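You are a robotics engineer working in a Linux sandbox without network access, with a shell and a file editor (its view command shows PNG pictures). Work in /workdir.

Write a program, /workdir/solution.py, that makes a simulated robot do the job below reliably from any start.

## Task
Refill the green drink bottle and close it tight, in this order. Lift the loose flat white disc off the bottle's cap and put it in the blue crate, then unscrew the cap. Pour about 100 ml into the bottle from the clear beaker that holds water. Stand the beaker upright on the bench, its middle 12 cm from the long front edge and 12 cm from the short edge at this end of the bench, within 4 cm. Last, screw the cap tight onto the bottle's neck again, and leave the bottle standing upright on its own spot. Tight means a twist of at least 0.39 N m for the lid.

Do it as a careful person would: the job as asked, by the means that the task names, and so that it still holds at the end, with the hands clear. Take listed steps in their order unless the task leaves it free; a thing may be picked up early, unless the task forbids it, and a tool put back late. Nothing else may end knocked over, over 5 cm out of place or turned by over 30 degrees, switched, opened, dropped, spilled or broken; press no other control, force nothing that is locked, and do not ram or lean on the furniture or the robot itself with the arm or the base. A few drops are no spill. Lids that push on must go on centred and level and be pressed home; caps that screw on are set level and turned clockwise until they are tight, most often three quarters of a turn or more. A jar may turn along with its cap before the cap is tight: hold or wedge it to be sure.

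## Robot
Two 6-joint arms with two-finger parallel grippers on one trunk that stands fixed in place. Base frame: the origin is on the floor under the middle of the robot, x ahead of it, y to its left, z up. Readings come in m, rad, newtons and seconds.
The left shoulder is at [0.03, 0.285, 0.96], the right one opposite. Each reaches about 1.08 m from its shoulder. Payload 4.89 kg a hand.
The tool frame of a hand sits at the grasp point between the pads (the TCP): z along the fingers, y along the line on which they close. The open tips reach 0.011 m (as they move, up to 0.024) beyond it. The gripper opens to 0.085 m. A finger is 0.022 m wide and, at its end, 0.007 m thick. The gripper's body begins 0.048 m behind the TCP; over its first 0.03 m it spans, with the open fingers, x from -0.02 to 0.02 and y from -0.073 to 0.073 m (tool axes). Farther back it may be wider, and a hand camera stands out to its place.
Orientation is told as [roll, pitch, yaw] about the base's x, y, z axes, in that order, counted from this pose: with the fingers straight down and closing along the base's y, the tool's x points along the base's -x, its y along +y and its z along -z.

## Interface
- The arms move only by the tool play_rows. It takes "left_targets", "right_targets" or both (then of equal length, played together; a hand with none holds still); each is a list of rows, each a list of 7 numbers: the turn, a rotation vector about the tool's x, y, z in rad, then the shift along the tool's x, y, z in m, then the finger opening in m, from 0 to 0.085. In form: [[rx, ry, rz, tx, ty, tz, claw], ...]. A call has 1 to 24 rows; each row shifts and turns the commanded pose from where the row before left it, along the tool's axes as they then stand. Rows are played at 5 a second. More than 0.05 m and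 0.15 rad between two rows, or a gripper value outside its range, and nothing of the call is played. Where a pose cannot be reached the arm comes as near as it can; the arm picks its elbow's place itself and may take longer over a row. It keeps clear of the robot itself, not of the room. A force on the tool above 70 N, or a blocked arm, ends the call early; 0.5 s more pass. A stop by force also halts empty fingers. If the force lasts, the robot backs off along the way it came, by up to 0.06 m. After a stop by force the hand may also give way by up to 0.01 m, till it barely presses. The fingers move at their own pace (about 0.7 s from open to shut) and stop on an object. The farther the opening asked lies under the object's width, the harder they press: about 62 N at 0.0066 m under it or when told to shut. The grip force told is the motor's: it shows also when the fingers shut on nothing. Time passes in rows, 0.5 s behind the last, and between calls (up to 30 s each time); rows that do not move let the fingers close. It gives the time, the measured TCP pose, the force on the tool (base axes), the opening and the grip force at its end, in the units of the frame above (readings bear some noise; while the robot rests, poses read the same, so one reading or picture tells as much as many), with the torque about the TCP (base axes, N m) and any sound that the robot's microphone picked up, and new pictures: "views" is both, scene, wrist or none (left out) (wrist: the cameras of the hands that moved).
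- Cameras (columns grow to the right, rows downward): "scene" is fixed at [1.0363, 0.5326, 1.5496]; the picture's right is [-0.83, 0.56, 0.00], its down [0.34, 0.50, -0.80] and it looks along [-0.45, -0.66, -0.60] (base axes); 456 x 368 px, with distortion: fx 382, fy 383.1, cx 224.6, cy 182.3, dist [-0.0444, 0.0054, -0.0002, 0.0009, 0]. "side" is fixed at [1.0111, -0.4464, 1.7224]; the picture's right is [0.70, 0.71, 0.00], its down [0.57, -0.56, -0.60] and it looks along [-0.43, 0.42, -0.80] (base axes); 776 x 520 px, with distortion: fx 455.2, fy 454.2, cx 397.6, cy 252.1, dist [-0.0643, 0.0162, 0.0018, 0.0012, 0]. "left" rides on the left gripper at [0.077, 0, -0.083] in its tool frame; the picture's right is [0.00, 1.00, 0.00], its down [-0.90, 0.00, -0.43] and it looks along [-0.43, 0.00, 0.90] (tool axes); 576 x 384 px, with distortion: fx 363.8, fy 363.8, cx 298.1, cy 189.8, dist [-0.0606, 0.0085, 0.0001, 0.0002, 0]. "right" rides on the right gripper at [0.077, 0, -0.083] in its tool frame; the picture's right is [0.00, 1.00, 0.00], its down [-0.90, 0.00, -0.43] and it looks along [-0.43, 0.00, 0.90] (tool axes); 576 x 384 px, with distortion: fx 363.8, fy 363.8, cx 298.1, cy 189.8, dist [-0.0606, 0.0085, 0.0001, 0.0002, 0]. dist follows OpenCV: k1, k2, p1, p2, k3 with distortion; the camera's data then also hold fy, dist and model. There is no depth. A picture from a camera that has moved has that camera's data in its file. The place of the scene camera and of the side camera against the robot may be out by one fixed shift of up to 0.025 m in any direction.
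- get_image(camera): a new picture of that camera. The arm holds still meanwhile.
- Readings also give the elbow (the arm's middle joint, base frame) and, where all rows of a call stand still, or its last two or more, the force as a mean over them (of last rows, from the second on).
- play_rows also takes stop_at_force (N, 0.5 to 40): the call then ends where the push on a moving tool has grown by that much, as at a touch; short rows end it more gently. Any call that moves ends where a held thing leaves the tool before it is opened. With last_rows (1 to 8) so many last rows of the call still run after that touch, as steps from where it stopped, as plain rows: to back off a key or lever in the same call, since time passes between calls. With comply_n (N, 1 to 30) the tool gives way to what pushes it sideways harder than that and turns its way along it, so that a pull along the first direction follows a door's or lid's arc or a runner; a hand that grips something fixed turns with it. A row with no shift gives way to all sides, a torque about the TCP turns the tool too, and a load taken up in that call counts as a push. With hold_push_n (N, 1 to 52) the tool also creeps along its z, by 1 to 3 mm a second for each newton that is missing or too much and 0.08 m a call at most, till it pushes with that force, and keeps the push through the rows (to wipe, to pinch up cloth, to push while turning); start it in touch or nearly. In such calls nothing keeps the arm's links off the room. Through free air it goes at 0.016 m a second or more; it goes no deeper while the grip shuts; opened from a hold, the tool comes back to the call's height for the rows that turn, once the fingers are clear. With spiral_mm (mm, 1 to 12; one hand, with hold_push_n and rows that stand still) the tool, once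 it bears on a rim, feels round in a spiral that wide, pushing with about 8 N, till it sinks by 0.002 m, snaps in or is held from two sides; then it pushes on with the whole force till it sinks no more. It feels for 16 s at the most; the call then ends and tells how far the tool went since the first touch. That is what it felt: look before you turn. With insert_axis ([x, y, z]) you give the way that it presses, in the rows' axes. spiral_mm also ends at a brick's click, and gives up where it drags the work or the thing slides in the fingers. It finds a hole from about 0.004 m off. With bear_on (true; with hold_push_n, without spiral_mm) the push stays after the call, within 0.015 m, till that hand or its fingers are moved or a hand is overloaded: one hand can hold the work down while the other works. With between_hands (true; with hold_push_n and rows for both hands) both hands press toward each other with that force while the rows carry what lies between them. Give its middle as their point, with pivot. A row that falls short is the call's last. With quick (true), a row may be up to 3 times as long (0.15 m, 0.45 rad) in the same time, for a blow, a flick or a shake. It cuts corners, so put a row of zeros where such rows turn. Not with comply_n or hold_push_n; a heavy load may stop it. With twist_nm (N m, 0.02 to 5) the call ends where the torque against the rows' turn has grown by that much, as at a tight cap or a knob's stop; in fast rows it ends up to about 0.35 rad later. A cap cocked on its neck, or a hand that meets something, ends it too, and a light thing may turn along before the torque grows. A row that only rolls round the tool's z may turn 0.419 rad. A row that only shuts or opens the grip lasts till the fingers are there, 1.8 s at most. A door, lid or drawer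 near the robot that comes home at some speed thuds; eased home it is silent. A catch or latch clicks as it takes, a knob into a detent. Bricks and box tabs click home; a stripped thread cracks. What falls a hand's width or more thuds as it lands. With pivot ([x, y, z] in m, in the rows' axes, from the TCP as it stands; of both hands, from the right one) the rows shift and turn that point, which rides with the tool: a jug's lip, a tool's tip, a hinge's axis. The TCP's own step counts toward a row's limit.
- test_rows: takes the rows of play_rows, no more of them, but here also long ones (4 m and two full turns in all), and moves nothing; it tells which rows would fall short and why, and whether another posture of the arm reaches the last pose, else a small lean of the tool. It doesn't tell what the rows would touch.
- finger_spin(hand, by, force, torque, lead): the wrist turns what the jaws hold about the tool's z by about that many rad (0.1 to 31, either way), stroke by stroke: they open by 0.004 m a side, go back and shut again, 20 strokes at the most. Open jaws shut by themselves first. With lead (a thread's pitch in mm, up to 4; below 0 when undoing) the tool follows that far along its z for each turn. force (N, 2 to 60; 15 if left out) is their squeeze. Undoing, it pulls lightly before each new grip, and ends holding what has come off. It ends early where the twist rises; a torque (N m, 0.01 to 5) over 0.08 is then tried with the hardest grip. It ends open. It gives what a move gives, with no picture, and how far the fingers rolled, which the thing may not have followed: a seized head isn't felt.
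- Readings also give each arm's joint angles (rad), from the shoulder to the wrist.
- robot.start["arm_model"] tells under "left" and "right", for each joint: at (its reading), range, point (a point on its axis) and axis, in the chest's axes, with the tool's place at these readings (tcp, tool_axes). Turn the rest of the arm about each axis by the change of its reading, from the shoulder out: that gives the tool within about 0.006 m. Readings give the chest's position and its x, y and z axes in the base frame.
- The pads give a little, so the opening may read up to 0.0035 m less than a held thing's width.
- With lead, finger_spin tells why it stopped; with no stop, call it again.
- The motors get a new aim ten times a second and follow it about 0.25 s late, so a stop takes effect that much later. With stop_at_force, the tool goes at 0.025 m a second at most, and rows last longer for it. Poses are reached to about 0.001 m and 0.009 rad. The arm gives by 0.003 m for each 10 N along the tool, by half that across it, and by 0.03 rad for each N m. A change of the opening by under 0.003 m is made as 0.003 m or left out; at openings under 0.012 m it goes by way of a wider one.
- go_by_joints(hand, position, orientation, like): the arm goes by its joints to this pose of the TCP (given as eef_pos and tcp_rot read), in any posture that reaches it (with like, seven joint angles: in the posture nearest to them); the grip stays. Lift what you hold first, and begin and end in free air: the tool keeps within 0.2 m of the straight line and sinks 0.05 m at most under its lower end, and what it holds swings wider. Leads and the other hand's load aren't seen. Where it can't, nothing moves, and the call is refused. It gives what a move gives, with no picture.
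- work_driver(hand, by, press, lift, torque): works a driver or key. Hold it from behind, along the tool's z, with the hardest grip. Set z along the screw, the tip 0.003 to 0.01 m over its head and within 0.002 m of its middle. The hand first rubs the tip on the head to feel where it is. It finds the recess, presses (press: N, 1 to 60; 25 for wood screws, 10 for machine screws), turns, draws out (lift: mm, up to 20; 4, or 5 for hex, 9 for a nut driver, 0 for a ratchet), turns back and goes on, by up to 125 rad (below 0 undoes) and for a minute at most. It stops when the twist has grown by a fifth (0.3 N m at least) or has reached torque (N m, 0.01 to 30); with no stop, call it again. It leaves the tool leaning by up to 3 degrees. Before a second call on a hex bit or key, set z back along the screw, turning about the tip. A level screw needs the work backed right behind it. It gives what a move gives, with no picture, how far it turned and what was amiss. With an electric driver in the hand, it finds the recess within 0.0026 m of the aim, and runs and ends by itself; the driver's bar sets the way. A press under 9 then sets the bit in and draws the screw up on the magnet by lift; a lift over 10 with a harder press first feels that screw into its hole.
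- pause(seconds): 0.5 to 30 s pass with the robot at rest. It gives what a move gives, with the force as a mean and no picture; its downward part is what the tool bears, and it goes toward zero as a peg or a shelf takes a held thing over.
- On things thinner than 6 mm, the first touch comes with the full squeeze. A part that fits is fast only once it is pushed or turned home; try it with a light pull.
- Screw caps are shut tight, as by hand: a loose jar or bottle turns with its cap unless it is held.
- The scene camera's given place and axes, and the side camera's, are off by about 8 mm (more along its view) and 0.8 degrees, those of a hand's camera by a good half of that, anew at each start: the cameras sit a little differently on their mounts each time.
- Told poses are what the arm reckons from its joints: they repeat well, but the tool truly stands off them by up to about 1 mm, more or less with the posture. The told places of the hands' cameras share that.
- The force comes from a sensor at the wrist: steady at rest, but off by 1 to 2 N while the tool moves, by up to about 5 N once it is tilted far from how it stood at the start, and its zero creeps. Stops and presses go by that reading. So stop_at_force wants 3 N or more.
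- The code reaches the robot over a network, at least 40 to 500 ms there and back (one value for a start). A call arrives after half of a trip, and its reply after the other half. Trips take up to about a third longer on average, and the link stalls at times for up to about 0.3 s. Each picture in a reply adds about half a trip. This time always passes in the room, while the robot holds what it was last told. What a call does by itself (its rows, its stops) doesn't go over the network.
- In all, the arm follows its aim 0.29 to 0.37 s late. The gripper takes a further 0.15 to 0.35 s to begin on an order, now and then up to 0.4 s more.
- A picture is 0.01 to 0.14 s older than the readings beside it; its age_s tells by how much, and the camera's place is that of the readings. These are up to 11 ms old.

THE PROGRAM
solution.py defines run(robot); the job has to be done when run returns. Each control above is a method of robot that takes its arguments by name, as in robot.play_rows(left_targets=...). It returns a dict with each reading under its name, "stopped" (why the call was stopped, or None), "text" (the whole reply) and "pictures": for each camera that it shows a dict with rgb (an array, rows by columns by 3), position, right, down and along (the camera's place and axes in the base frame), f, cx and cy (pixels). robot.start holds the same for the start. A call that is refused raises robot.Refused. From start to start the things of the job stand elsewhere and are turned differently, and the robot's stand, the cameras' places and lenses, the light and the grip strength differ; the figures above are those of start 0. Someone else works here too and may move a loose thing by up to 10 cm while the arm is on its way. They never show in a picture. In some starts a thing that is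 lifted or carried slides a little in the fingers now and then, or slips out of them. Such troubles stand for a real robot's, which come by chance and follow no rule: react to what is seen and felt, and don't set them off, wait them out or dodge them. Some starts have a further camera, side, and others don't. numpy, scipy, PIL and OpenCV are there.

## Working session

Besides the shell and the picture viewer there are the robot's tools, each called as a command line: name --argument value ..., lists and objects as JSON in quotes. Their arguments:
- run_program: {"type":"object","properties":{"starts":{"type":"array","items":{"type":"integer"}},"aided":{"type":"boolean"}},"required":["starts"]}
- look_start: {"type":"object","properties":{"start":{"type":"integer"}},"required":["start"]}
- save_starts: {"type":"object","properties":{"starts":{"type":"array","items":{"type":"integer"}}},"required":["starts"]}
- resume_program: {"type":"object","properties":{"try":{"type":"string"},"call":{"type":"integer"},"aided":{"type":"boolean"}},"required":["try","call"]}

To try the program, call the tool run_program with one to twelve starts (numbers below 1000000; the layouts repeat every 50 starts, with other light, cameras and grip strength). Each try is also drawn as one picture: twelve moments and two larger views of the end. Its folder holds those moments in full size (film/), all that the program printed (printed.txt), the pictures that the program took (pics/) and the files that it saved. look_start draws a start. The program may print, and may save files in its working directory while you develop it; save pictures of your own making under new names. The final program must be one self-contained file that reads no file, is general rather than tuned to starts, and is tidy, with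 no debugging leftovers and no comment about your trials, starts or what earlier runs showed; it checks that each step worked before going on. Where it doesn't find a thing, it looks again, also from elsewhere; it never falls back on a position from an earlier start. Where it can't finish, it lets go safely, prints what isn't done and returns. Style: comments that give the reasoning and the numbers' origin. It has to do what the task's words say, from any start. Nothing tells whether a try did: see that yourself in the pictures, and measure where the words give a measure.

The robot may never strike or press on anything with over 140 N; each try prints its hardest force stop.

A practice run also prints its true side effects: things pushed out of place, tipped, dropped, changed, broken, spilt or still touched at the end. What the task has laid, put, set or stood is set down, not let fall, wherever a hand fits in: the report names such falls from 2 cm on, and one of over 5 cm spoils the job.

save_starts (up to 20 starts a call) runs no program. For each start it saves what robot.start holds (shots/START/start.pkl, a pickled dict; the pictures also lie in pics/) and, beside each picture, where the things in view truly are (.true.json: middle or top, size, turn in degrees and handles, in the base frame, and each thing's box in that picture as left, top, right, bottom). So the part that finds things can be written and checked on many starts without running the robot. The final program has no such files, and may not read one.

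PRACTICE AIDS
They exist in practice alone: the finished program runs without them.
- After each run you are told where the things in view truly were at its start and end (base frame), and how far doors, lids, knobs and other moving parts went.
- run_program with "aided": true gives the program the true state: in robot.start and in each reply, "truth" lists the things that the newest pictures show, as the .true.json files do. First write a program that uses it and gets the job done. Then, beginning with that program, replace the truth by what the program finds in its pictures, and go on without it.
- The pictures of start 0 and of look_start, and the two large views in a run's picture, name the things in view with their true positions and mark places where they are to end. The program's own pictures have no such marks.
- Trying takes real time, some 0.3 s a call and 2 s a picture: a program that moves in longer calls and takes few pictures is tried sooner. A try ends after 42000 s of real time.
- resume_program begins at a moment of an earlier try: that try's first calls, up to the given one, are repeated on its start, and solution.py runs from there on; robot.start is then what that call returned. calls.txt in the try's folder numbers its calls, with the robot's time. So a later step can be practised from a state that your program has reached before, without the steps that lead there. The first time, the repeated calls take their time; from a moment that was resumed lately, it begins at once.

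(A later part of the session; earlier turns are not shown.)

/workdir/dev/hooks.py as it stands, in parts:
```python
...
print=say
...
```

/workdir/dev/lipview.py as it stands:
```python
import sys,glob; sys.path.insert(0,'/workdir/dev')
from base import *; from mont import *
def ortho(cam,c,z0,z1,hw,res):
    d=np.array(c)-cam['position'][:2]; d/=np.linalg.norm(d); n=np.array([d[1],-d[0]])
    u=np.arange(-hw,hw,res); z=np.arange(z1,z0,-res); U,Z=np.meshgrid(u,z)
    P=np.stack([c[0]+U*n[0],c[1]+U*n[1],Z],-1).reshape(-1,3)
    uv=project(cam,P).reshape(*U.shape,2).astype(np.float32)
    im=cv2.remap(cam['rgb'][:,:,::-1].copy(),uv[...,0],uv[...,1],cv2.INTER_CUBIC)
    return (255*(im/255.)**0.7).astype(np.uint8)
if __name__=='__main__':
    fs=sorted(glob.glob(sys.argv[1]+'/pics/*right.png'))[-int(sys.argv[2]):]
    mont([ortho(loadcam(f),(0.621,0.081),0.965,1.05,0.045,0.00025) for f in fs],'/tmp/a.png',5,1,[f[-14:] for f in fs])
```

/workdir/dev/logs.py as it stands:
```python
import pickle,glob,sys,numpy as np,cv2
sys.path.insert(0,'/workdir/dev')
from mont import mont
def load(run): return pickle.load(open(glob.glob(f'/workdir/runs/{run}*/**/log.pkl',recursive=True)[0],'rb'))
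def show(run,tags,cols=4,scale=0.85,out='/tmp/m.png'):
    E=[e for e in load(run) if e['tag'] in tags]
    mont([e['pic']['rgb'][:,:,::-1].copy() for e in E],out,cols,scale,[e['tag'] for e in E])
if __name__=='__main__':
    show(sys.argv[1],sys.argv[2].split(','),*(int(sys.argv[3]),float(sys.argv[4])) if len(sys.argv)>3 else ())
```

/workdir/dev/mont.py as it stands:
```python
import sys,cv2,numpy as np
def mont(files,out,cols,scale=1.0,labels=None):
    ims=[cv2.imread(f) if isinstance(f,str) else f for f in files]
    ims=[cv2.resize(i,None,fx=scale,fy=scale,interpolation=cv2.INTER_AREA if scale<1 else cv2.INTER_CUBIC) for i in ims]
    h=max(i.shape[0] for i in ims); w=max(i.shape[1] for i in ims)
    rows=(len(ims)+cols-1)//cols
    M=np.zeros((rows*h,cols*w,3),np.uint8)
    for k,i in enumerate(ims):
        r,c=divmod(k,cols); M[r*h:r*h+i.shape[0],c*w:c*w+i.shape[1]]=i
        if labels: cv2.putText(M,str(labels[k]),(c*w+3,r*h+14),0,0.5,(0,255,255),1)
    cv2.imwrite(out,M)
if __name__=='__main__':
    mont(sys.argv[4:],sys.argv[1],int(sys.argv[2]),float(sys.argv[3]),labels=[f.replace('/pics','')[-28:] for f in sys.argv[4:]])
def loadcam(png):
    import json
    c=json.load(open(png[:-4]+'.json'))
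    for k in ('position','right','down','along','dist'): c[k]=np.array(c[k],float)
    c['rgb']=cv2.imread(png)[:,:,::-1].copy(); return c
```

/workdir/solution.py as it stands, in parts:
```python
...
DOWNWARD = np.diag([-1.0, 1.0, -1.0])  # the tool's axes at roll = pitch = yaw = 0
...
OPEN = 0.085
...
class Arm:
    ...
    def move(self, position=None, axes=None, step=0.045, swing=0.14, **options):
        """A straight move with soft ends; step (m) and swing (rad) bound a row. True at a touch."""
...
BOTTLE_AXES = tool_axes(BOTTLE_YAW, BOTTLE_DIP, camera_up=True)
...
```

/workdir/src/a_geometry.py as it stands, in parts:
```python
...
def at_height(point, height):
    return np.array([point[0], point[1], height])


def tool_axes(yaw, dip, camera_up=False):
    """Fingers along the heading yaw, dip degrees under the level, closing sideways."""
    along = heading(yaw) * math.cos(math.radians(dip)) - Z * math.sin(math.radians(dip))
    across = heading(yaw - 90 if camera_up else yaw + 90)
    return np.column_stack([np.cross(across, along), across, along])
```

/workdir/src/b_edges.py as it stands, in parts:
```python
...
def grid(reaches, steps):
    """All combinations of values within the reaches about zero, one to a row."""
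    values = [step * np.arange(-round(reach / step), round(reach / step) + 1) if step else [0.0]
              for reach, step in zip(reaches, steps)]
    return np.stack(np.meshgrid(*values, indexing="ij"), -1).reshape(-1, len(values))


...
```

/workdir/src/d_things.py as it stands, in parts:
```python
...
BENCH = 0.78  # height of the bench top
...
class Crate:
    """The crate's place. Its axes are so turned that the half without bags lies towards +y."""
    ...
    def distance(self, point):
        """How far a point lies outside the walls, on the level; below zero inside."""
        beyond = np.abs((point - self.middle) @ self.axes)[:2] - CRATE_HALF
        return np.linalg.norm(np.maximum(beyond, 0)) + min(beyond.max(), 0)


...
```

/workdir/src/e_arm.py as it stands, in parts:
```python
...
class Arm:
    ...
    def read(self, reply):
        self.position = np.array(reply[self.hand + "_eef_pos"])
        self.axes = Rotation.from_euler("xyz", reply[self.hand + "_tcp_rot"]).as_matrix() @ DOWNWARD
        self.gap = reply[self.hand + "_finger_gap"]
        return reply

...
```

View /tmp/m.png

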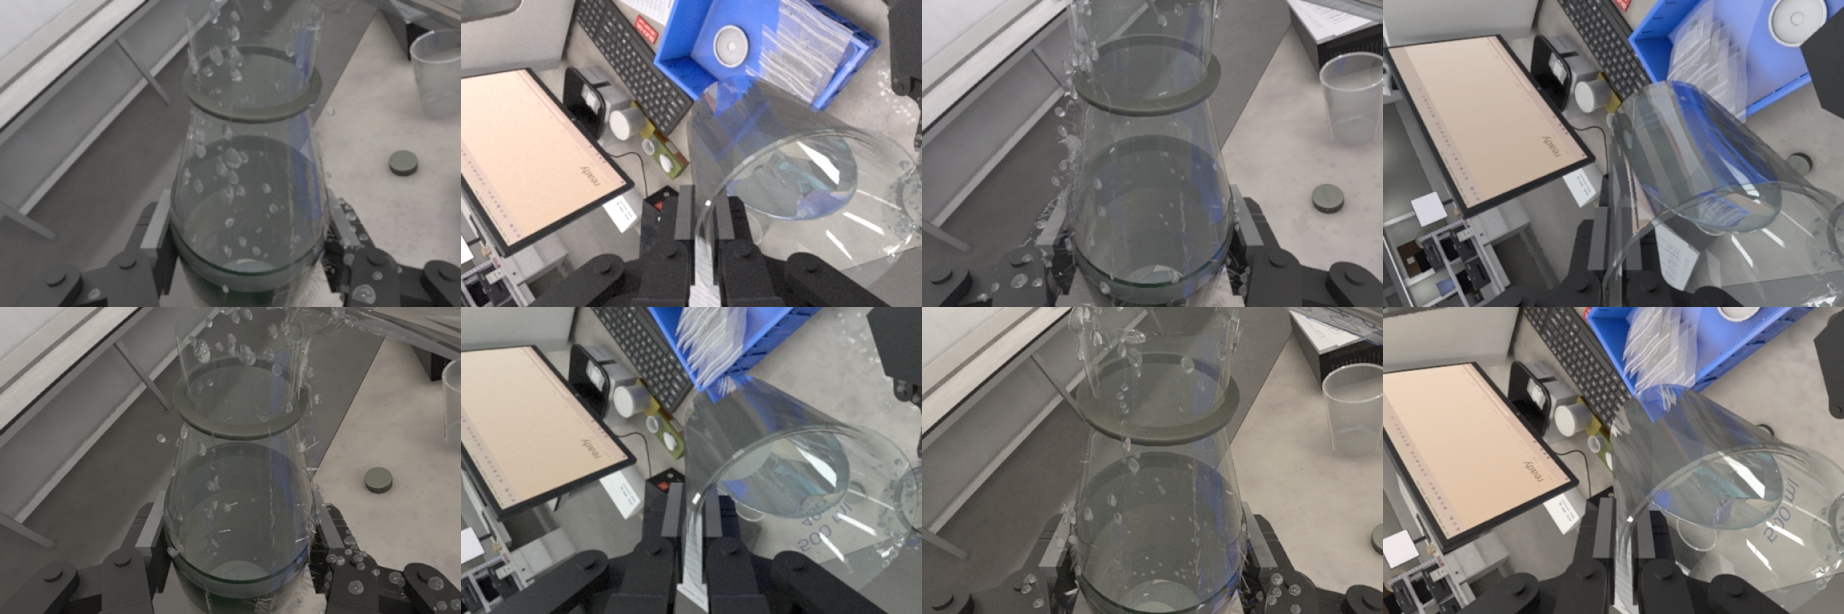

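```bash
cd /workdir && cat dev/pourx.py dev/lipview2.py; ls runs; cat runs/016*/printed.txt | head -40
```

```text
import os,time
def exp_id():
    for i in range(100):
        try: os.mkdir(f'/tmp/expids/{i}'); return i
        except FileExistsError: pass
def run(robot):
    k=exp_id(); X=EXP[k]; print('EXP',k,X,time.ctime())
    T=truth(robot.start)
    L=XArm(robot,'left'); A=XArm(robot,'right'); L.show=A.show=lambda *a:None
    bo=np.array(T['drink bottle']['centre']); d=np.array(T['plastic lid']['centre']); cr=T['sample crate']
    b=np.array(T['beaker']['centre']); b[2]=0.902
    obs='obs' in X
    if not obs:
        R=tool_R(D(22),D(62)); g=d-0.003*R[:,2]
        A.go(g-0.08*R[:,2]+[0,0,0.02],R); A.go(g-0.04*R[:,2]); A.go(g,step=0.01); grip(A,0.071)
        A.go(g+0.05*Z,step=0.015)
        cy=D(cr['yaw']); ex=np.array([math.cos(cy),math.sin(cy),0]); ey=np.cross(Z,ex)
        c=np.array(cr['centre'])-0.058*ey; h=ex if ex@(c-[0.06,-0.42,0])>0 else -ex; c=c+0.03*h
        A.go([c[0],c[1],1.06],tool_R(math.atan2(h[1],h[0]),D(85))); A.go([c[0],c[1],0.82],step=0.02)
        A.go([c[0],c[1],0.785],step=0.005,stop_at_force=5); A.sync(); grip(A,0.085); A.go([c[0],c[1],1.05],step=0.03)
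        A.go([0.6,-0.3,1.2])
    R=tool_R(D(35),D(15),True)
    A.joints([0.65,-0.25,1.15],R,[0.1,0.4,0,1.8,0.6,-1.2,0])
    if not obs:
        g=np.array([bo[0],bo[1],0.92])-0.004*R[:,2]
        A.go(g-0.09*R[:,2]+0.04*Z); A.go(g-0.03*R[:,2]+0.015*Z,step=0.02); A.go(g,step=0.01); grip(A,0.065); grip(A,0.055)
        A.go(g+0.15*Z,step=0.012)
        W=np.array([0.62,0.08,1.07])-0.004*R[:,2]; A.go(W,step=0.012)
        cap=np.array([0.6205,0.08,1.15])
        L.go(cap+0.07*Z,tool_R(D(-20),D(90)),claw=0.055); L.go(cap+0.014*Z,step=0.01); grip(L,0.02,6)
        r=robot.finger_spin(hand='left',by=-12,force=40,lead=-4); extra(r); L.last=r; L.sync()
        L.go(L.p+0.05*Z,step=0.01)
        A.go(W+[0,-0.2,0.01],step=0.012)
        L.go([0.74,0.13,1.2],tool_R(0,D(90))); L.go([0.74,0.13,0.82],step=0.03)
        L.go([0.74,0.13,0.795],step=0.004,stop_at_force=4); L.sync(); grip(L,0.055); L.go(L.p+0.2*Z,claw=0.04)
    ua=X.get('u',-50)
    u=np.array([math.cos(D(ua)),math.sin(D(ua)),0]); ax=np.cross(u,Z)
    R=rv(-ax*D(6))@tool_R(D(ua+90),D(90)); g=b+0.0412*u-0.006*Z
    L.go(g+0.1*Z,R,claw=0.04); L.go(g+0.04*Z); L.go(g,step=0.008); grip(L,0.012); grip(L,0)
    L.go(g+0.02*Z,step=0.005); L.go(g+0.3*Z,step=0.015)
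    lip_t=R.T@(b-0.0465*u-g-0.001*Z)
    M=np.array([0.62,0.08,1.054]) if not obs else np.array([0.70,0.05,1.12])
    BETA=X.get('beta',0); OFF=X.get('off',0); GAP=X.get('gap',0)
    Q=rv(-ax*D(BETA)); n=Q@Z; e=Q@u
    def pose(th,off,h):
        Rt=rv(ax*D(th))@R
        return M+off*e+h*n-Rt@lip_t,Rt
    def gap(th): return 0 if obs else GAP+max(0,math.tan(D(90-th-BETA))*(0.0165-OFF))
    if obs:
        L.go(*pose(30,0,0.02),step=0.015,turn=0.05)
        Ro=tool_R(D(X['obs']),D(-10),True); h=np.array([Ro[0,2],Ro[1,2],0]); h/=np.linalg.norm(h)
        p=M-0.13*h-0.005*Z-Ro@[0.077,0,-0.083]
        A.go(p-[0.02,0.1,0],Ro); A.go(p,step=0.02); A.show=None; print(A.meas()[0]-p)
    else:
        A.go(W,step=0.012); A.go(W-0.1*Z,step=0.012); see(robot,'right',['drink bottle'])
        A.go(M+Q@(A.p-M),Q@A.R,step=0.008,turn=0.06)
        L.go(*pose(10,0.03,0.15),step=0.015,turn=0.05); L.go(*pose(35,0.02,0.06),step=0.01,turn=0.05)
    TH=X['th']
    L.go(*pose(TH[0],OFF,gap(TH[0])+0.01),step=0.005,turn=0.03)
    L.go(*pose(TH[0],OFF,gap(TH[0])),step=0.003,turn=0.02); see(robot,'right',['beaker','drink bottle'])
    r=robot.pause(seconds=2); w0=r['right_mean force'][2]; print('M',M,'pre',time.ctime(),r['clock'])
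    rows=[]
    for th in TH[1:]:
        p,Rt=pose(th,OFF,gap(th)); rows.append(np.r_[Rot.from_matrix(L.R.T@Rt).as_rotvec(),L.R.T@(p-L.p),0]); L.p,L.R=p,Rt
    r=L.play(rows); print('poured',time.ctime(),r['clock'])
    if obs:
        for i in range(14):
            A.pic(); time.sleep(0.1)
        r=robot.pause(seconds=0.5); print(time.ctime(),r['clock']); return
    r=robot.pause(seconds=1.5); print('ml',(w0-r['right_mean force'][2])/0.00981,time.ctime(),r['clock']); A.pic(); tt(robot,['beaker','drink bottle'])
    if X.get('after'):
        L.go(*pose(0,0.07,0.08),step=0.015,turn=0.08)
        for i in range(3): r=robot.pause(seconds=1); print('after',time.ctime(),r['clock'])
import sys,glob; sys.path.insert(0,'/workdir/dev')
from lipview import *
M=eval(sys.argv[3])
fs=sorted(glob.glob(sys.argv[1]+'/pics/*right.png'))[-int(sys.argv[2]):]
L=[]
for f in fs:
    im=ortho(loadcam(f),M[:2],M[2]-0.06,M[2]+0.02,0.035,0.00026)
    for dz in range(0,60,10): cv2.line(im,(0,int((0.02+dz/1000)/0.00026)),(8,int((0.02+dz/1000)/0.00026)),(0,255,255),1)
    for dx in (-14,0,14): cv2.line(im,(int((0.035+dx/1000)/0.00026),0),(int((0.035+dx/1000)/0.00026),30),(0,255,255),1)
    L.append(im)
mont(L,'/tmp/a.png',7,1)
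004_start11
005_start11
006_start11
007_start11
008_start11
009_start11
010_start11
011_start11
012_start11
013_start11
014_start11
015_start11
015_start61
016_start11
016_start111
016_start161
016_start211
016_start261
016_start61
017_start19
017_start33
017_start44
018_start0
018_start1
018_start10
018_start12
018_start2
018_start3
018_start4
018_start5
018_start6
018_start7
018_start8
018_start9
019_start0
019_start4
019_start5
020_start11
020_start4
020_start5
020_start7
020_start8
020_start9
021_start11
021_start4
021_start5
021_start7
021_start8
021_start9
[-0.253, 0.072, 0.0, 1.703, -0.18, -0.742, -0.291] None
gripped None inhand [ 0.7 34.5 59.7] tilt 0 gap 0.0072 52.8
lift 21.0 inhand [ 0.7 34.9 60.2] tilt 0 gap 0.0072 52.7
lift 22.9 inhand [ 0.3 33.1 65.7] tilt 2 gap 0.0068 52.7
lift 26.5 inhand [ 0.4 33.2 65. ] tilt 2 gap 0.0068 52.9
carried 30.9 inhand [ 0.1 33.  65.4] tilt 2 gap 0.0068 52.6
t30 34.3 inhand [ 0.8 33.6 65.4] tilt 32 gap 0.0068 52.6
right err [-0.0022 -0.005  -0.0057]
t44 40.9 inhand [-20.1  33.3  58.7] tilt 50 gap 0.0076 52.5
left err [0.0001 0.0014 0.0023]
poured Thu Dec 31 01:56:51 2026 42.8
Thu Dec 31 01:59:00 2026 45.3
end None inhand [-19.6  34.1  59. ] tilt 65 gap 0.0076 52.5
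[-0.253, 0.072, 0.0, 1.703, -0.18, -0.745, -0.286] None
gripped None inhand [-0.6 34.1 59.9] tilt 0 gap 0.0073 69.4
lift 21.2 inhand [-0.9 33.9 60. ] tilt 1 gap 0.0073 68.5
lift 23.1 inhand [-0.7 34.1 59.9] tilt 1 gap 0.0073 68.8
lift 26.7 inhand [-0.1 34.4 60.2] tilt 1 gap 0.0067 69.1
carried 31.1 inhand [-0.1 34.  59.9] tilt 1 gap 0.0067 68.6
t30 34.0 inhand [ 0.1 33.2 61. ] tilt 31 gap 0.0067 68.7
right err [-0.0032 -0.0063 -0.0052]
t44 40.8 inhand [-14.8  33.8  57.1] tilt 47 gap 0.0073 68.8
left err [-0.0007  0.0001  0.0015]
poured Thu Dec 31 01:55:45 2026 42.7
Thu Dec 31 01:57:35 2026 44.8
end None inhand [-14.5  34.2  58.1] tilt 62 gap 0.0073 68.4
[-0.255, 0.073, 0.0, 1.7, -0.188, -0.742, -0.297] None
gripped None inhand [-1.2 35.1 59.6] tilt 0 gap 0.0071 52.5
lift 26.2 inhand [-0.  34.8 59.5] tilt 0 gap 0.0071 52.7
lift 28.6 inhand [-0.4 34.7 59.8] tilt 1 gap 0.0071 52.7
lift 32.6 inhand [-0.6 34.6 59.6] tilt 1 gap 0.0071 52.7
carried 37.5 inhand [-0.4 35.2 59.6] tilt 1 gap 0.0071 52.6
t30 40.9 inhand [-0.4 34.3 59.7] tilt 30 gap 0.0071 52.5
right err [-0.0031 -0.0052 -0.005 ]
t44 48.7 inhand [-17.8  35.   54.8] tilt 48 gap 0.0076 53.0
left err [0.0001 0.0009 0.0012]
poured Thu Dec 31 01:55:59 2026 51.4
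Thu Dec 31 02:00:56 2026 59.6
end None inhand [-17.6  35.3  54.6] tilt 63 gap 0.0076 52.7
[-0.255, 0.075, 0.0, 1.698, -0.188, -0.74, -0.297] None
```

```bash
cd /workdir && for r in 008 009 010 011 012 013 014 015 016; do for d in runs/${r}_*; do echo "$d pics=$(ls $d/pics/*.png | wc -l) $(grep -E '^EXP|^ml|^M ' $d/printed.txt | cut -c1-200 | tr '\n' '|')"; done; done; ls -t /tmp/*.png | head -20; cat dev/lipview.py
```

```text
runs/008_start11 pics=2 
runs/009_start11 pics=13 
runs/010_start11 pics=11 
runs/011_start11 pics=10 
runs/012_start11 pics=16 
runs/013_start11 pics=4 ml 79.5107033639144|
runs/014_start11 pics=19 EXP 0 {'obs': 15, 'u': -10, 'th': [46, 50, 55, 58.5, 59.5]} Thu Dec 31 01:27:55 2026|M [0.7  0.05 1.12] pre Thu Dec 31 01:29:39 2026 34.9|
runs/015_start11 pics=9 EXP 0 {'beta': 0, 'off': 0.004, 'gap': 0.012, 'th': [46, 48.5, 51.5, 53.5, 55.5, np.float64(56.5), np.float64(57.06666666666667), np.float64(57.63333333333333), np.float64(58.2), np.float64(58.7666666|M [0.62  0.08  1.054] pre Thu Dec 31 01:44:23 2026 144.0|ml 56.065239551478115 Thu Dec 31 01:47:36 2026 151.6|
runs/015_start61 pics=9 EXP 1 {'beta': 30, 'off': -0.006, 'gap': 0.012, 'th': [46, 48.5, 51.5, 53.5, 55.5, np.float64(56.5), np.float64(57.06666666666667), np.float64(57.63333333333333), np.float64(58.2), np.float64(58.76666|M [0.62  0.08  1.054] pre Thu Dec 31 01:44:24 2026 160.2|ml -116.20795107033646 Thu Dec 31 01:46:48 2026 168.3|
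runs/016_start11 pics=29 
runs/016_start111 pics=29 
runs/016_start161 pics=29 
runs/016_start211 pics=29 
runs/016_start261 pics=29 
runs/016_start61 pics=29 
/tmp/m.png
/tmp/b.png
/tmp/a.png
import sys,glob; sys.path.insert(0,'/workdir/dev')
from base import *; from mont import *
def ortho(cam,c,z0,z1,hw,res):
    d=np.array(c)-cam['position'][:2]; d/=np.linalg.norm(d); n=np.array([d[1],-d[0]])
    u=np.arange(-hw,hw,res); z=np.arange(z1,z0,-res); U,Z=np.meshgrid(u,z)
    P=np.stack([c[0]+U*n[0],c[1]+U*n[1],Z],-1).reshape(-1,3)
    uv=project(cam,P).reshape(*U.shape,2).astype(np.float32)
    im=cv2.remap(cam['rgb'][:,:,::-1].copy(),uv[...,0],uv[...,1],cv2.INTER_CUBIC)
    return (255*(im/255.)**0.7).astype(np.uint8)
if __name__=='__main__':
    fs=sorted(glob.glob(sys.argv[1]+'/pics/*right.png'))[-int(sys.argv[2]):]
    mont([ortho(loadcam(f),(0.621,0.081),0.965,1.05,0.045,0.00025) for f in fs],'/tmp/a.png',5,1,[f[-14:] for f in fs])
```

```bash
cd /workdir && cat runs/014_start11/printed.txt | cut -c1-200; python3 dev/lipview2.py runs/014_start11 14 "(0.70,0.05,1.12)"; ls runs/012_start11/pics runs/011_start11/pics | head -70 | tr '\n' ' '
```

```text
EXP 0 {'obs': 15, 'u': -10, 'th': [46, 50, 55, 58.5, 59.5]} Thu Dec 31 01:27:55 2026
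[-0.251, 0.072, 0.0, 1.703, -0.182, -0.747, -0.29] None
[ 0.0002  0.0004 -0.0002]
     drink bottle [0.91, -0.065, 0.892] -35.0 0 [0.78, 1.005]
     beaker [0.776, 0.036, 1.112] -141.0 46 [1.024, 1.201]
M [0.7  0.05 1.12] pre Thu Dec 31 01:29:39 2026 34.9
poured Thu Dec 31 01:30:11 2026 36.6
Thu Dec 31 01:32:01 2026 40.8
runs/011_start11/pics: 180_left.json 180_left.png 180_scene.json 180_scene.png 181_right.json 181_right.png 185_left.json 185_left.png 185_scene.json 185_scene.png 186_right.json 186_right.png 203_scene.json 203_scene.png 204_side.json 204_side.png 207_right.json 207_right.png 208_left.json 208_left.png  runs/012_start11/pics: 155_right.json 155_right.png 156_right.json 156_right.png 159_right.json 159_right.png 162_right.json 162_right.png 164_right.json 164_right.png 166_right.json 166_right.png 168_right.json 168_right.png 170_right.json 170_right.png 172_right.json 172_right.png 175_right.json 175_right.png 177_right.json 177_right.png 179_right.json 179_right.png 181_right.json 181_right.png 183_right.json 183_right.png 185_right.json 185_right.png 188_right.json 188_right.png 
```

View /tmp/a.png

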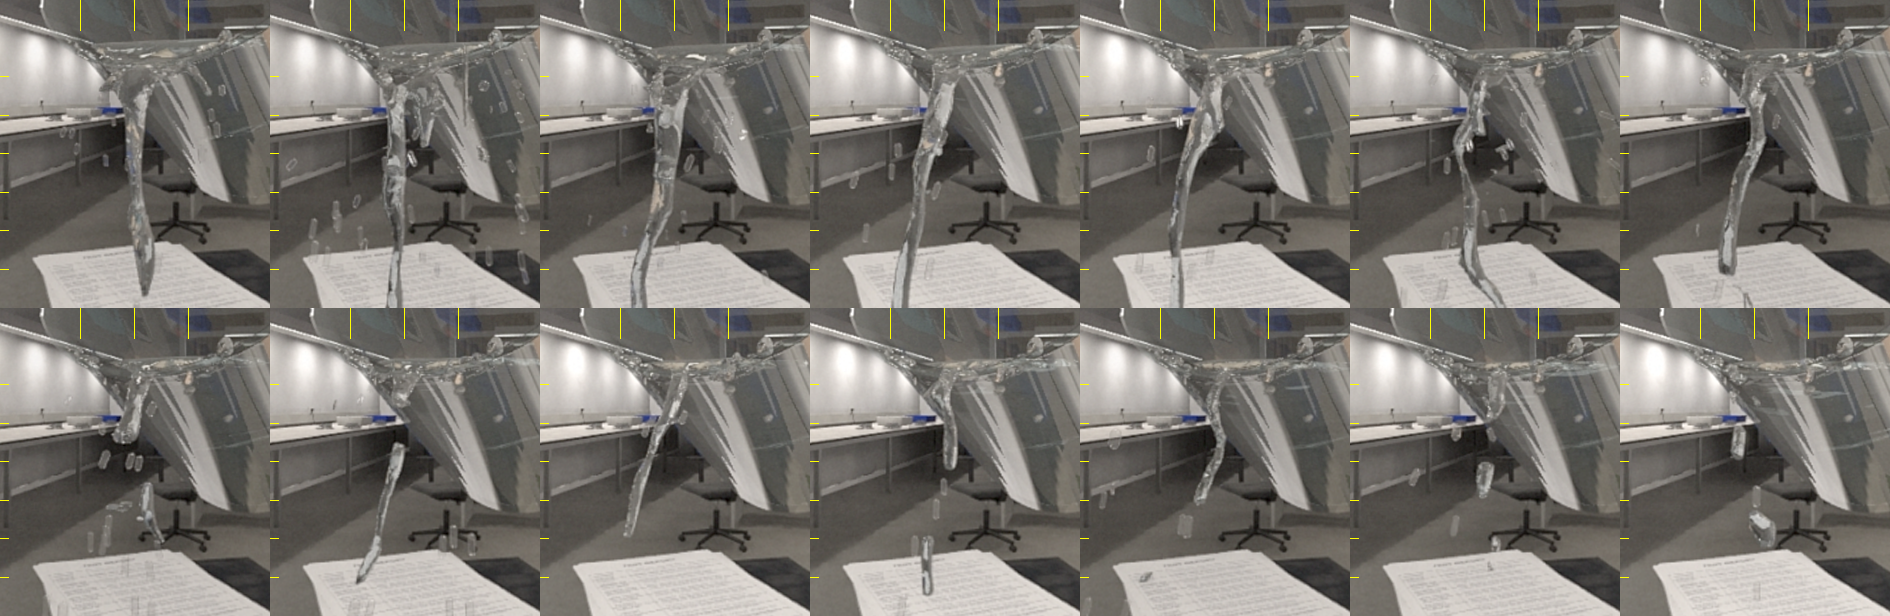

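```bash
cd /workdir && grep -n "EXP\|M *=\|def run" -A0 runs/016_start11/solution.py | cut -c1-400; tail -42 runs/016_start11/solution.py | cut -c1-260
```

```text
112:def run(robot):
--
128:    M=np.array([0.66,0.07,1.08])
def see(robot,cam,names):
    r=robot.get_image(camera=cam)
    for t in r['truth']['things'] if isinstance(r['truth'],dict) else r['truth']:
        if t['name'] in names and t['centre'][0]<1.02: print('    ',t['name'],t['centre'],t['yaw'],t['tilt'],t['foot_top_z'])
import os,time
def bk(r,L,tag):
    for t in (r['truth']['things'] if isinstance(r['truth'],dict) else r['truth']):
        if t['name']=='beaker':
            p,R=L.meas(); c=R.T@(np.array(t['centre'])-p); print(tag,r.get('clock'),'inhand',np.round(c*1000,1),'tilt',t['tilt'],'gap',L.last['left_finger_gap'],L.last['left_grasp_force']); return c,t
def run(robot):
    L=XArm(robot,'left'); A=XArm(robot,'right'); L.show=A.show=lambda *a:None
    R=tool_R(D(35),D(15),True)
    A.joints([0.65,-0.25,1.15],R,[0.1,0.4,0,1.8,0.6,-1.2,0])
    b=np.array(truth(robot.start)['beaker']['centre']); b[2]=0.902
    ua=-50
    u=np.array([math.cos(D(ua)),math.sin(D(ua)),0]); ax=np.cross(u,Z)
    for dn,ds in ((115,0.2),(80,0.2),(60,0.22)):
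        L.go(*aim(b-0.03*Z,ua+90,dn,ds)); r=L.pic(); b[:2]=truth(r)['beaker']['centre'][:2]
    R=rv(-ax*D(6))@tool_R(D(ua+90),D(90)); g=b+0.0412*u-0.006*Z
    L.go(g+0.1*Z,R,claw=0.04); r=L.pic(); b[:2]=truth(r)['beaker']['centre'][:2]; g=b+0.0412*u-0.006*Z
    L.go(g+0.04*Z); L.go(g,step=0.008); grip(L,0.012); grip(L,0); c0,_=bk(L.pic(),L,'gripped')
    bk(L.go(g+0.02*Z,step=0.005,views='wrist'),L,'lift')
    bk(L.go(g+0.1*Z,step=0.015,views='wrist'),L,'lift')
    bk(L.go(g+0.3*Z,step=0.015,views='wrist'),L,'lift')
    lip_t=R.T@(b-0.0465*u-g-0.001*Z)
    M=np.array([0.66,0.07,1.08])
    def pose(th):
        Rt=rv(ax*D(th))@R
        return M-Rt@lip_t,Rt
    bk(L.go(*pose(0),step=0.015,turn=0.05,views='wrist'),L,'carried')
    bk(L.go(*pose(30),step=0.015,turn=0.05,views='wrist'),L,'t30')
    Ro=tool_R(D(40),D(-22),True); h=np.array([Ro[0,2],Ro[1,2],0]); h/=np.linalg.norm(h)
    p=M-0.11*h-0.004*Z-Ro@[0.077,0,-0.083]
    A.go(p-[0.02,0.1,0],Ro); A.go(p,step=0.02); print('right err',A.meas()[0]-p)
    bk(L.go(*pose(44),step=0.005,turn=0.03,views='wrist'),L,'t44'); A.pic()
    print('left err',L.meas()[0]-L.p)
    rows=[]
    for th in [47,51,56,59.5,61]:
        p,Rt=pose(th); rows.append(np.r_[Rot.from_matrix(L.R.T@Rt).as_rotvec(),L.R.T@(p-L.p),0]); L.p,L.R=p,Rt
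    r=L.play(rows); print('poured',time.ctime(),r['clock'])
    for i in range(12): A.pic()
    r=robot.pause(seconds=0.5); print(time.ctime(),r['clock']); bk(L.pic(),L,'end')
```

```bash
cd /workdir && python3 - <<'E'
import sys,glob; sys.path.insert(0,'/workdir/dev')
from lipview import *
M=(0.66,0.07,1.08); L=[]
for r in ('016_start11','016_start61','016_start111'):
    fs=sorted(glob.glob(f'runs/{r}/pics/*right.png'))[-12:]
    for f in fs[:7]:
        im=ortho(loadcam(f),M[:2],M[2]-0.055,M[2]+0.015,0.04,0.0003)
        for dz in range(0,60,10): cv2.line(im,(0,int((0.015+dz/1000)/0.0003)),(8,int((0.015+dz/1000)/0.0003)),(0,255,255),1)
        for dx in (-20,-10,0,10,20): cv2.line(im,(int((0.04+dx/1000)/0.0003),0),(int((0.04+dx/1000)/0.0003),12),(0,255,255),1)
        L.append(im)
mont(L,'/tmp/a.png',7,1)
E
```

```text
(no output)
```

View /tmp/a.png

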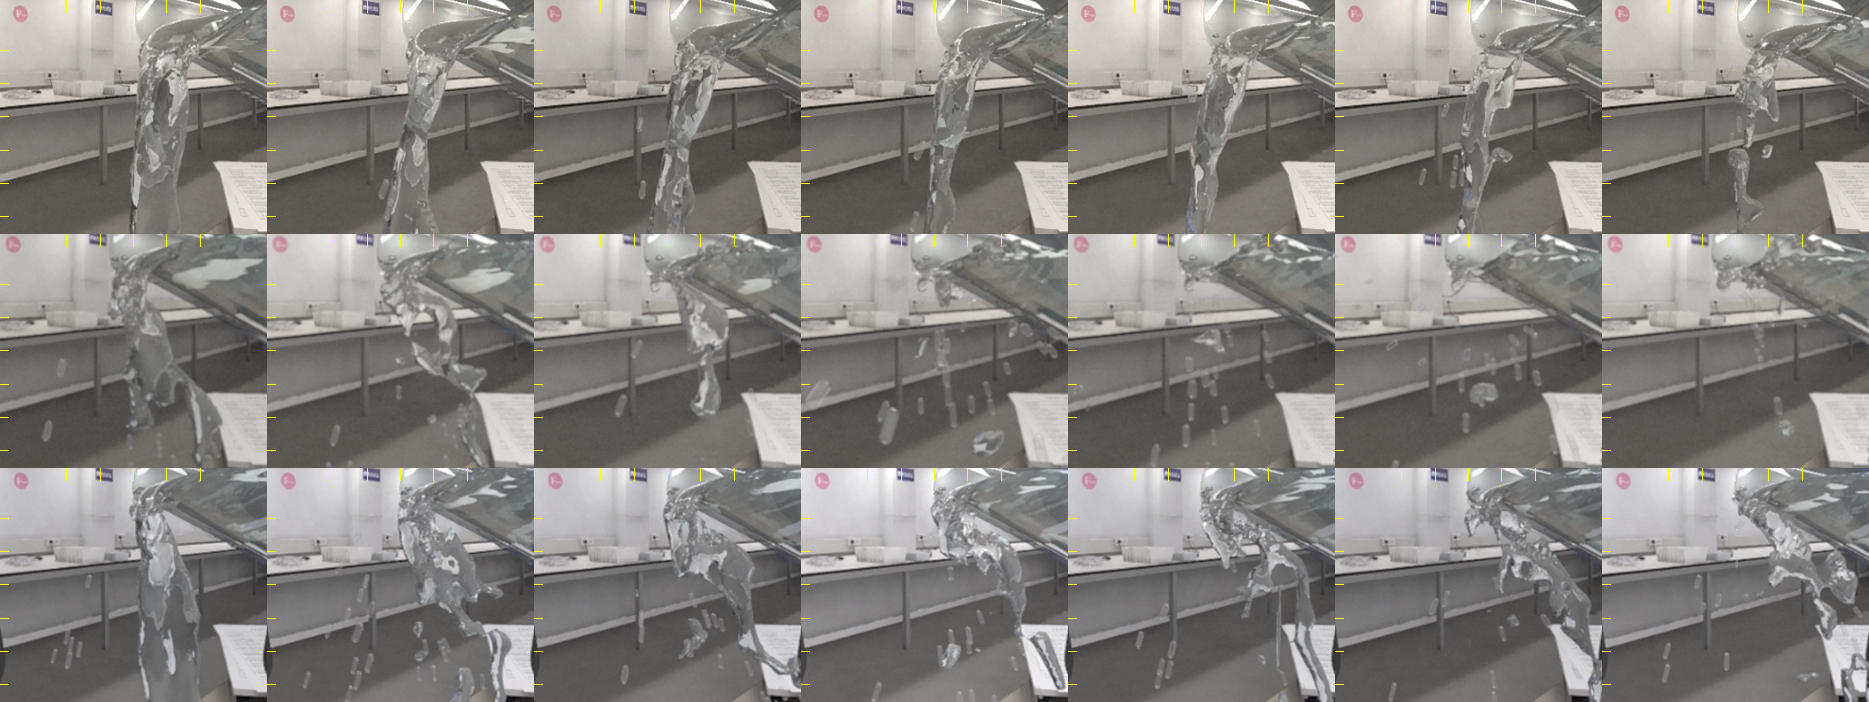

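```bash
cd /workdir && tail -12 runs/021_start5/calls.txt; cat > /tmp/t7.py <<'E'
exec(open('/workdir/dev/v.py').read())
import json
out=[]
for s in range(50):
    T=[]
    for f in glob.glob(f'/workdir/shots/{s}/**/*.true.json',recursive=True):
        j=json.load(open(f)); T+=j['things'] if isinstance(j,dict) else j
    g=lambda n:[t for t in T if t['name']==n][0]
    bo=np.array(g('drink bottle')['centre']); cr=g('sample crate'); C=Crate(*cr['centre'][:2],math.radians(cr['yaw'])); be=at_height(g('beaker')['centre'],BENCH)
    corner=at_height(bo+[-.42+.018,.385-.004,0],BENCH); glass=at_height(bo+[-.02,.185,0],BENCH); goal=corner+[.111,-.12,0]
    def room(p): return min(C.distance(p),np.linalg.norm(p-glass)-.04,np.linalg.norm(p-be)-.046,np.linalg.norm(p-goal)-.046,2.5*min(p[0]-corner[0],corner[1]-p[1]))
    r=[]
    for lim in (0.74,0.77,0.80):
        sp=[p for p in corner+[.16,-.16,0]+grid([.16,.2,0],[.01,.01,0]) if math.hypot(p[0]-.03,p[1]-.285)<lim]
        b=max(sp,key=room); r.append(room(b))
    out.append(r+[*(b-corner)[:2]])
out=np.array(out)*100; print(np.sort(out[:,:3],0).T.round(0))
print(out[np.argsort(out[:,2])[:10]].round(0))
E
python3 /tmp/t7.py
```

```text
28 52.0 s test_rows
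29 55.0 s play_rows
30 58.6 s play_rows
31 58.9 s get_image
32 61.5 s play_rows
33 62.9 s play_rows
34 64.9 s play_rows
35 66.1 s play_rows
36 67.5 s play_rows
37 68.7 s play_rows
38 70.8 s play_rows
39 72.0 s play_rows
[[ 7.  7.  8.  8.  8.  8.  8.  8.  8.  8.  8.  8.  8.  8.  9.  9.  9. 10. 10. 10. 10. 10. 10. 10. 10. 10. 10. 10. 10. 11. 11. 11. 11. 11. 11. 11. 11. 11. 12. 12. 12. 12. 12. 12. 12. 13. 13. 13. 13.
  13.]
 [ 7.  8.  8.  8.  8.  8.  8.  8.  8.  9.  9. 10. 10. 10. 10. 10. 10. 10. 10. 10. 10. 10. 10. 10. 10. 11. 11. 11. 11. 11. 11. 11. 12. 12. 12. 12. 12. 13. 13. 13. 13. 13. 13. 13. 13. 13. 13. 13. 13.
  13.]
 [ 7.  8.  8.  8.  8.  8.  8.  9.  9.  9. 10. 10. 10. 10. 10. 10. 10. 10. 10. 10. 10. 10. 11. 11. 11. 11. 12. 12. 12. 12. 12. 12. 12. 12. 12. 12. 12. 13. 13. 13. 13. 13. 13. 13. 13. 13. 13. 13. 13.
  13.]]
[[  7.   7.   7.   3.  -3.]
 [  8.   8.   8.   3.  -3.]
 [  8.   8.   8.   3. -21.]
 [  8.   8.   8.  22. -18.]
 [  8.   8.   8.  25. -20.]
 [  7.   8.   8.  32.  -9.]
 [  8.   8.   8.   4. -23.]
 [  8.   9.   9.  24. -18.]
 [  8.   8.   9.  21. -21.]
 [  8.   8.   9.  24. -16.]]
```

```bash
cd /workdir && python3 - <<'E'
p='/tmp/t7.py'; s=open(p).read()
a=s.index('    def room(p)')
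s=s[:a]+'''    OUT=np.array([(0.1,0.03,0),(0.1,-0.03,0),(0.02,0.07,0),(0.02,-0.07,0),(-0.02,0.07,0),(-0.02,-0.07,0),(-0.045,0,0),(0,0,0)])
    def room(p): return min(C.distance(p),np.linalg.norm(p-glass)-.04,np.linalg.norm(p-be)-.046,np.linalg.norm(p-goal)-.046)
    def hand(p,yaw): return min(min(room(q) for q in p+OUT@tool_axes(yaw,90).T),min(p[0]-corner[0],corner[1]-p[1])-0.01)
    r=[]
    for lim in (0.74,0.77):
        sp=[(p,yaw) for p in corner+[.16,-.16,0]+grid([.16,.16,0],[.02,.02,0]) if math.hypot(p[0]-.03,p[1]-.285)<lim and room(p)>0.05 for yaw in range(-60,121,30)]
        b=max(sp,key=lambda a:hand(*a)); r.append(hand(*b))
    out.append(r+[*(b[0]-corner)[:2],b[1]/100])
out=np.array(out)*100; print(np.sort(out[:,:2],0).T.round(0))
print(out[np.argsort(out[:,1])[:10]].round(0))
'''
open(p,'w').write(s)
E
time python3 /tmp/t7.py; python3 - <<'E'
import pickle,numpy as np
np.set_printoptions(precision=3,suppress=True)
for s in (4,5,7,8):
    st=pickle.load(open(f'/workdir/shots/{s}/start.pkl','rb')); print(s,st['chest position'],np.array(st['chest axes'])[0],st['right_joint angles'])
print([ (j['range']) for j in st['arm_model']['right']['joints']] if 'joints' in st['arm_model']['right'] else st['arm_model']['right'])
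E
```

```text
[[2. 2. 2. 2. 2. 2. 2. 2. 2. 2. 2. 2. 2. 3. 3. 3. 3. 3. 3. 3. 3. 3. 3. 3. 3. 3. 3. 4. 4. 4. 4. 4. 4. 4. 4. 4. 5. 5. 5. 5. 5. 5. 5. 5. 5. 6. 6. 6. 6. 6.]
 [2. 2. 2. 2. 2. 2. 2. 2. 2. 2. 3. 3. 3. 3. 3. 3. 3. 3. 3. 3. 3. 4. 4. 4. 4. 4. 4. 4. 4. 4. 5. 5. 5. 5. 5. 5. 5. 5. 5. 5. 5. 5. 6. 6. 6. 6. 6. 6. 6. 6.]]
[[  2.   2.   4.  -4. -30.]
 [  2.   2.   4.  -4. -30.]
 [  2.   2.   4.  -4. -30.]
 [  2.   2.   4.  -4. -30.]
 [  2.   2.   4.  -4. -30.]
 [  2.   2.   4. -20.  30.]
 [  2.   2.  26. -16.  30.]
 [  2.   2.   4. -24. -30.]
 [  2.   2.  26. -18.  30.]
 [  2.   2.   4. -24. -60.]]
4 [-0.0003, -0.0, 0.9598] [1. 0. 0.] [0.403, -0.14, 0.0, 1.199, 1.061, 1.567, 0.405]
5 [-0.0, 0.0, 0.9601] [ 1. -0.  0.] [0.257, -0.115, 0.0, 1.382, 1.267, 1.571, 0.257]
7 [-0.0002, -0.0001, 0.96] [ 1. -0.  0.] [0.068, -0.073, 0.0, 1.403, 1.328, 1.573, 0.066]
8 [0.0, 0.0001, 0.9602] [ 1. -0.  0.] [0.44, -0.148, 0.0, 1.344, 1.196, 1.571, 0.442]
{'at': [0.4407, -0.1487, 0.0, 1.34425, 1.19642, 1.5708, 0.4407], 'range': [[-2.96706, 2.96706], [-1.65806, 1.95477], [0.0, 0.0], [0.03491, 2.86234], [-1.15192, 4.76475], [-2.96706, 2.96706], [-3.05433, 3.05433]], 'point': [[0.06, -0.42, 0.0], [0.0011, -0.2952, 0.0], [0.0011, -0.2952, 0.0], [0.0, -0.4405, 0.4203], [0.3299, -0.285, 0.564], [0.2757, -0.1701, 0.564], [0.3663, -0.1274, 0.4641]], 'axis': [[0.0, 0.0, 1.0], [-0.4265, 0.9045, 0.0], [0.0, 0.0, 0.0], [-0.4265, 0.9045, 0.0], [0.4265, -0.9045, 0.0], [-0.9045, -0.4265, -0.0009], [0.0009, 0.0004, -1.0]], 'slides': [False, False, False, False, False, False, False], 'tcp': [0.3664, -0.1274, 0.3221], 'tool_axes': [[-1.0, 0.0001, -0.0009], [0.0001, 1.0, 0.0004], [0.0009, 0.0004, -1.0]]}
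real	0m10.390s
user	0m10.318s
sys	0m0.132s
```

```bash
cd /workdir && cat src/*.py > solution.py && cat >> solution.py <<'E'
def run(robot):
    a=Arm.__new__(Arm); a.robot,a.hand,a.opening,a.load=robot,'right',OPEN,None; r=a.read(robot.start); q0=r['right_joint angles']; print(q0,a.position,r['left_eef_pos'])
    eul=lambda A:Rotation.from_matrix(A@DOWNWARD).as_euler('xyz').tolist()
    for dep,ax,tgt in (([.6,-.3,1.2],(0,90),[.65,-.25,1.15]),([.6,-.3,1.2],(0,90),[.65,-.25,1.15]),([.6,-.3,1.2],(35,60),[.65,-.25,1.15]),([.65,-.25,1.2],(35,30),[.65,-.25,1.15]),([.6,-.3,1.25],(35,90),[.62,-.28,1.2]),([.65,-.28,1.2],(35,18),[.65,-.28,1.2]),([.6,-.3,1.2],(90,90),[.65,-.25,1.15])):
        a.move(dep,tool_axes(*ax)); q=robot.pause(seconds=.5)['right_joint angles']; t=robot.pause(seconds=.5)['clock']
        try:
            r=a.read(robot.go_by_joints(hand='right',position=tgt,orientation=eul(BOTTLE_AXES),like=[0.1,0.4,0,1.8,0.6,-1.2,0])); print(dep,ax,'ok',q,r['right_joint angles'],round(r['clock']-t,1))
            a.read(robot.go_by_joints(hand='right',position=dep,orientation=eul(tool_axes(*ax)),like=q))
        except robot.Refused as e: print(dep,ax,q,'REFUSED',e)
E
```

```text
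(no output)
```

resume_program --try "runs/021_start5" --call 32

```text
start 5: the program ran to its end; ended at 149 s after 35 calls; force stops 0; side effects: none; picture: runs/022_start5/film.png
truly, at the start (base frame, m): plastic lid middle [0.91, -0.065, 1.014], turned -90.0 degrees; sample crate middle [0.623, -0.151, 0.83], turned -84.0 degrees; drink bottle middle [0.91, -0.065, 0.892], turned -35.0 degrees; beaker middle [0.832, 0.248, 0.841], turned -136.0 degrees; lab bench middle [0.977, -1.565, 0.39], turned -90.0 degrees
truly, at the end (base frame, m): plastic lid middle [0.56, -0.129, 0.789], turned -19.0 degrees; sample crate middle [0.623, -0.151, 0.83], turned -84.0 degrees; drink bottle middle [0.91, -0.065, 0.892], turned -35.0 degrees; beaker middle [0.832, 0.248, 0.841], turned -136.0 degrees; lab bench middle [0.977, -1.565, 0.39], turned -90.0 degrees; sample bag middle [0.702, -0.184, 0.836], turned 6.0 degrees; sample bag middle [0.711, -0.16, 0.842], turned 6.0 degrees; sample bag middle [0.704, -0.149, 0.837], turned 6.0 degrees; sample bag middle [0.696, -0.127, 0.845], turned 6.0 degrees; sample bag middle [0.706, -0.112, 0.841], turned 6.0 degrees; sample bag middle [0.698, -0.09, 0.848], turned 6.0 degrees; sample bag middle [0.69, -0.077, 0.845], turned 6.0 degrees; lid middle [0.91, -0.065, 1.0], turned -35.0 degrees; sample bag middle [0.588, -0.442, 0.783], turned 2.0 degrees; sample bag middle [0.661, -0.445, 0.783], turned 2.0 degrees
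[-0.028, 0.117, 0.0, 1.299, 1.415, 1.566, -0.031] [ 0.6001 -0.3003  1.1998] [0.4493, 0.2996, 1.2198]
[0.6, -0.3, 1.2] (0, 90) ok [-0.024, 0.119, 0.0, 1.297, 1.415, 1.576, -0.026] [-0.246, 0.091, 0.0, 1.66, -0.278, -0.768, -0.337] 3.7
[0.6, -0.3, 1.2] (0, 90) ok [-0.026, 0.12, 0.0, 1.297, 1.41, 1.571, -0.026] [-0.248, 0.093, 0.0, 1.655, -0.286, -0.764, -0.346] 3.6
[0.6, -0.3, 1.2] (35, 60) ok [-0.194, -0.147, 0.0, 1.738, 1.972, 1.197, -0.738] [-0.248, 0.091, 0.0, 1.656, -0.283, -0.766, -0.34] 3.5
[0.65, -0.25, 1.2] (35, 30) ok [-0.206, -0.075, 0.0, 2.007, 2.801, 0.885, -0.494] [-0.244, 0.091, 0.0, 1.656, -0.281, -0.771, -0.339] 4.4
[0.6, -0.3, 1.25] (35, 90) ok [-0.028, 0.143, 0.0, 1.138, 1.279, 1.567, -0.641] [-0.347, 0.009, 0.0, 1.621, -0.454, -0.681, -0.415] 3.5
[0.65, -0.28, 1.2] (35, 18) ok [-0.321, -0.021, 0.0, 2.119, 3.164, 0.702, -0.4] [-0.319, 0.082, 0.0, 1.543, -0.44, -0.703, -0.393] 5.0
[0.6, -0.3, 1.2] (90, 90) ok [-0.026, 0.113, 0.0, 1.304, 1.422, 1.569, -1.599] [-0.244, 0.091, 0.0, 1.656, -0.283, -0.773, -0.339] 3.6
```

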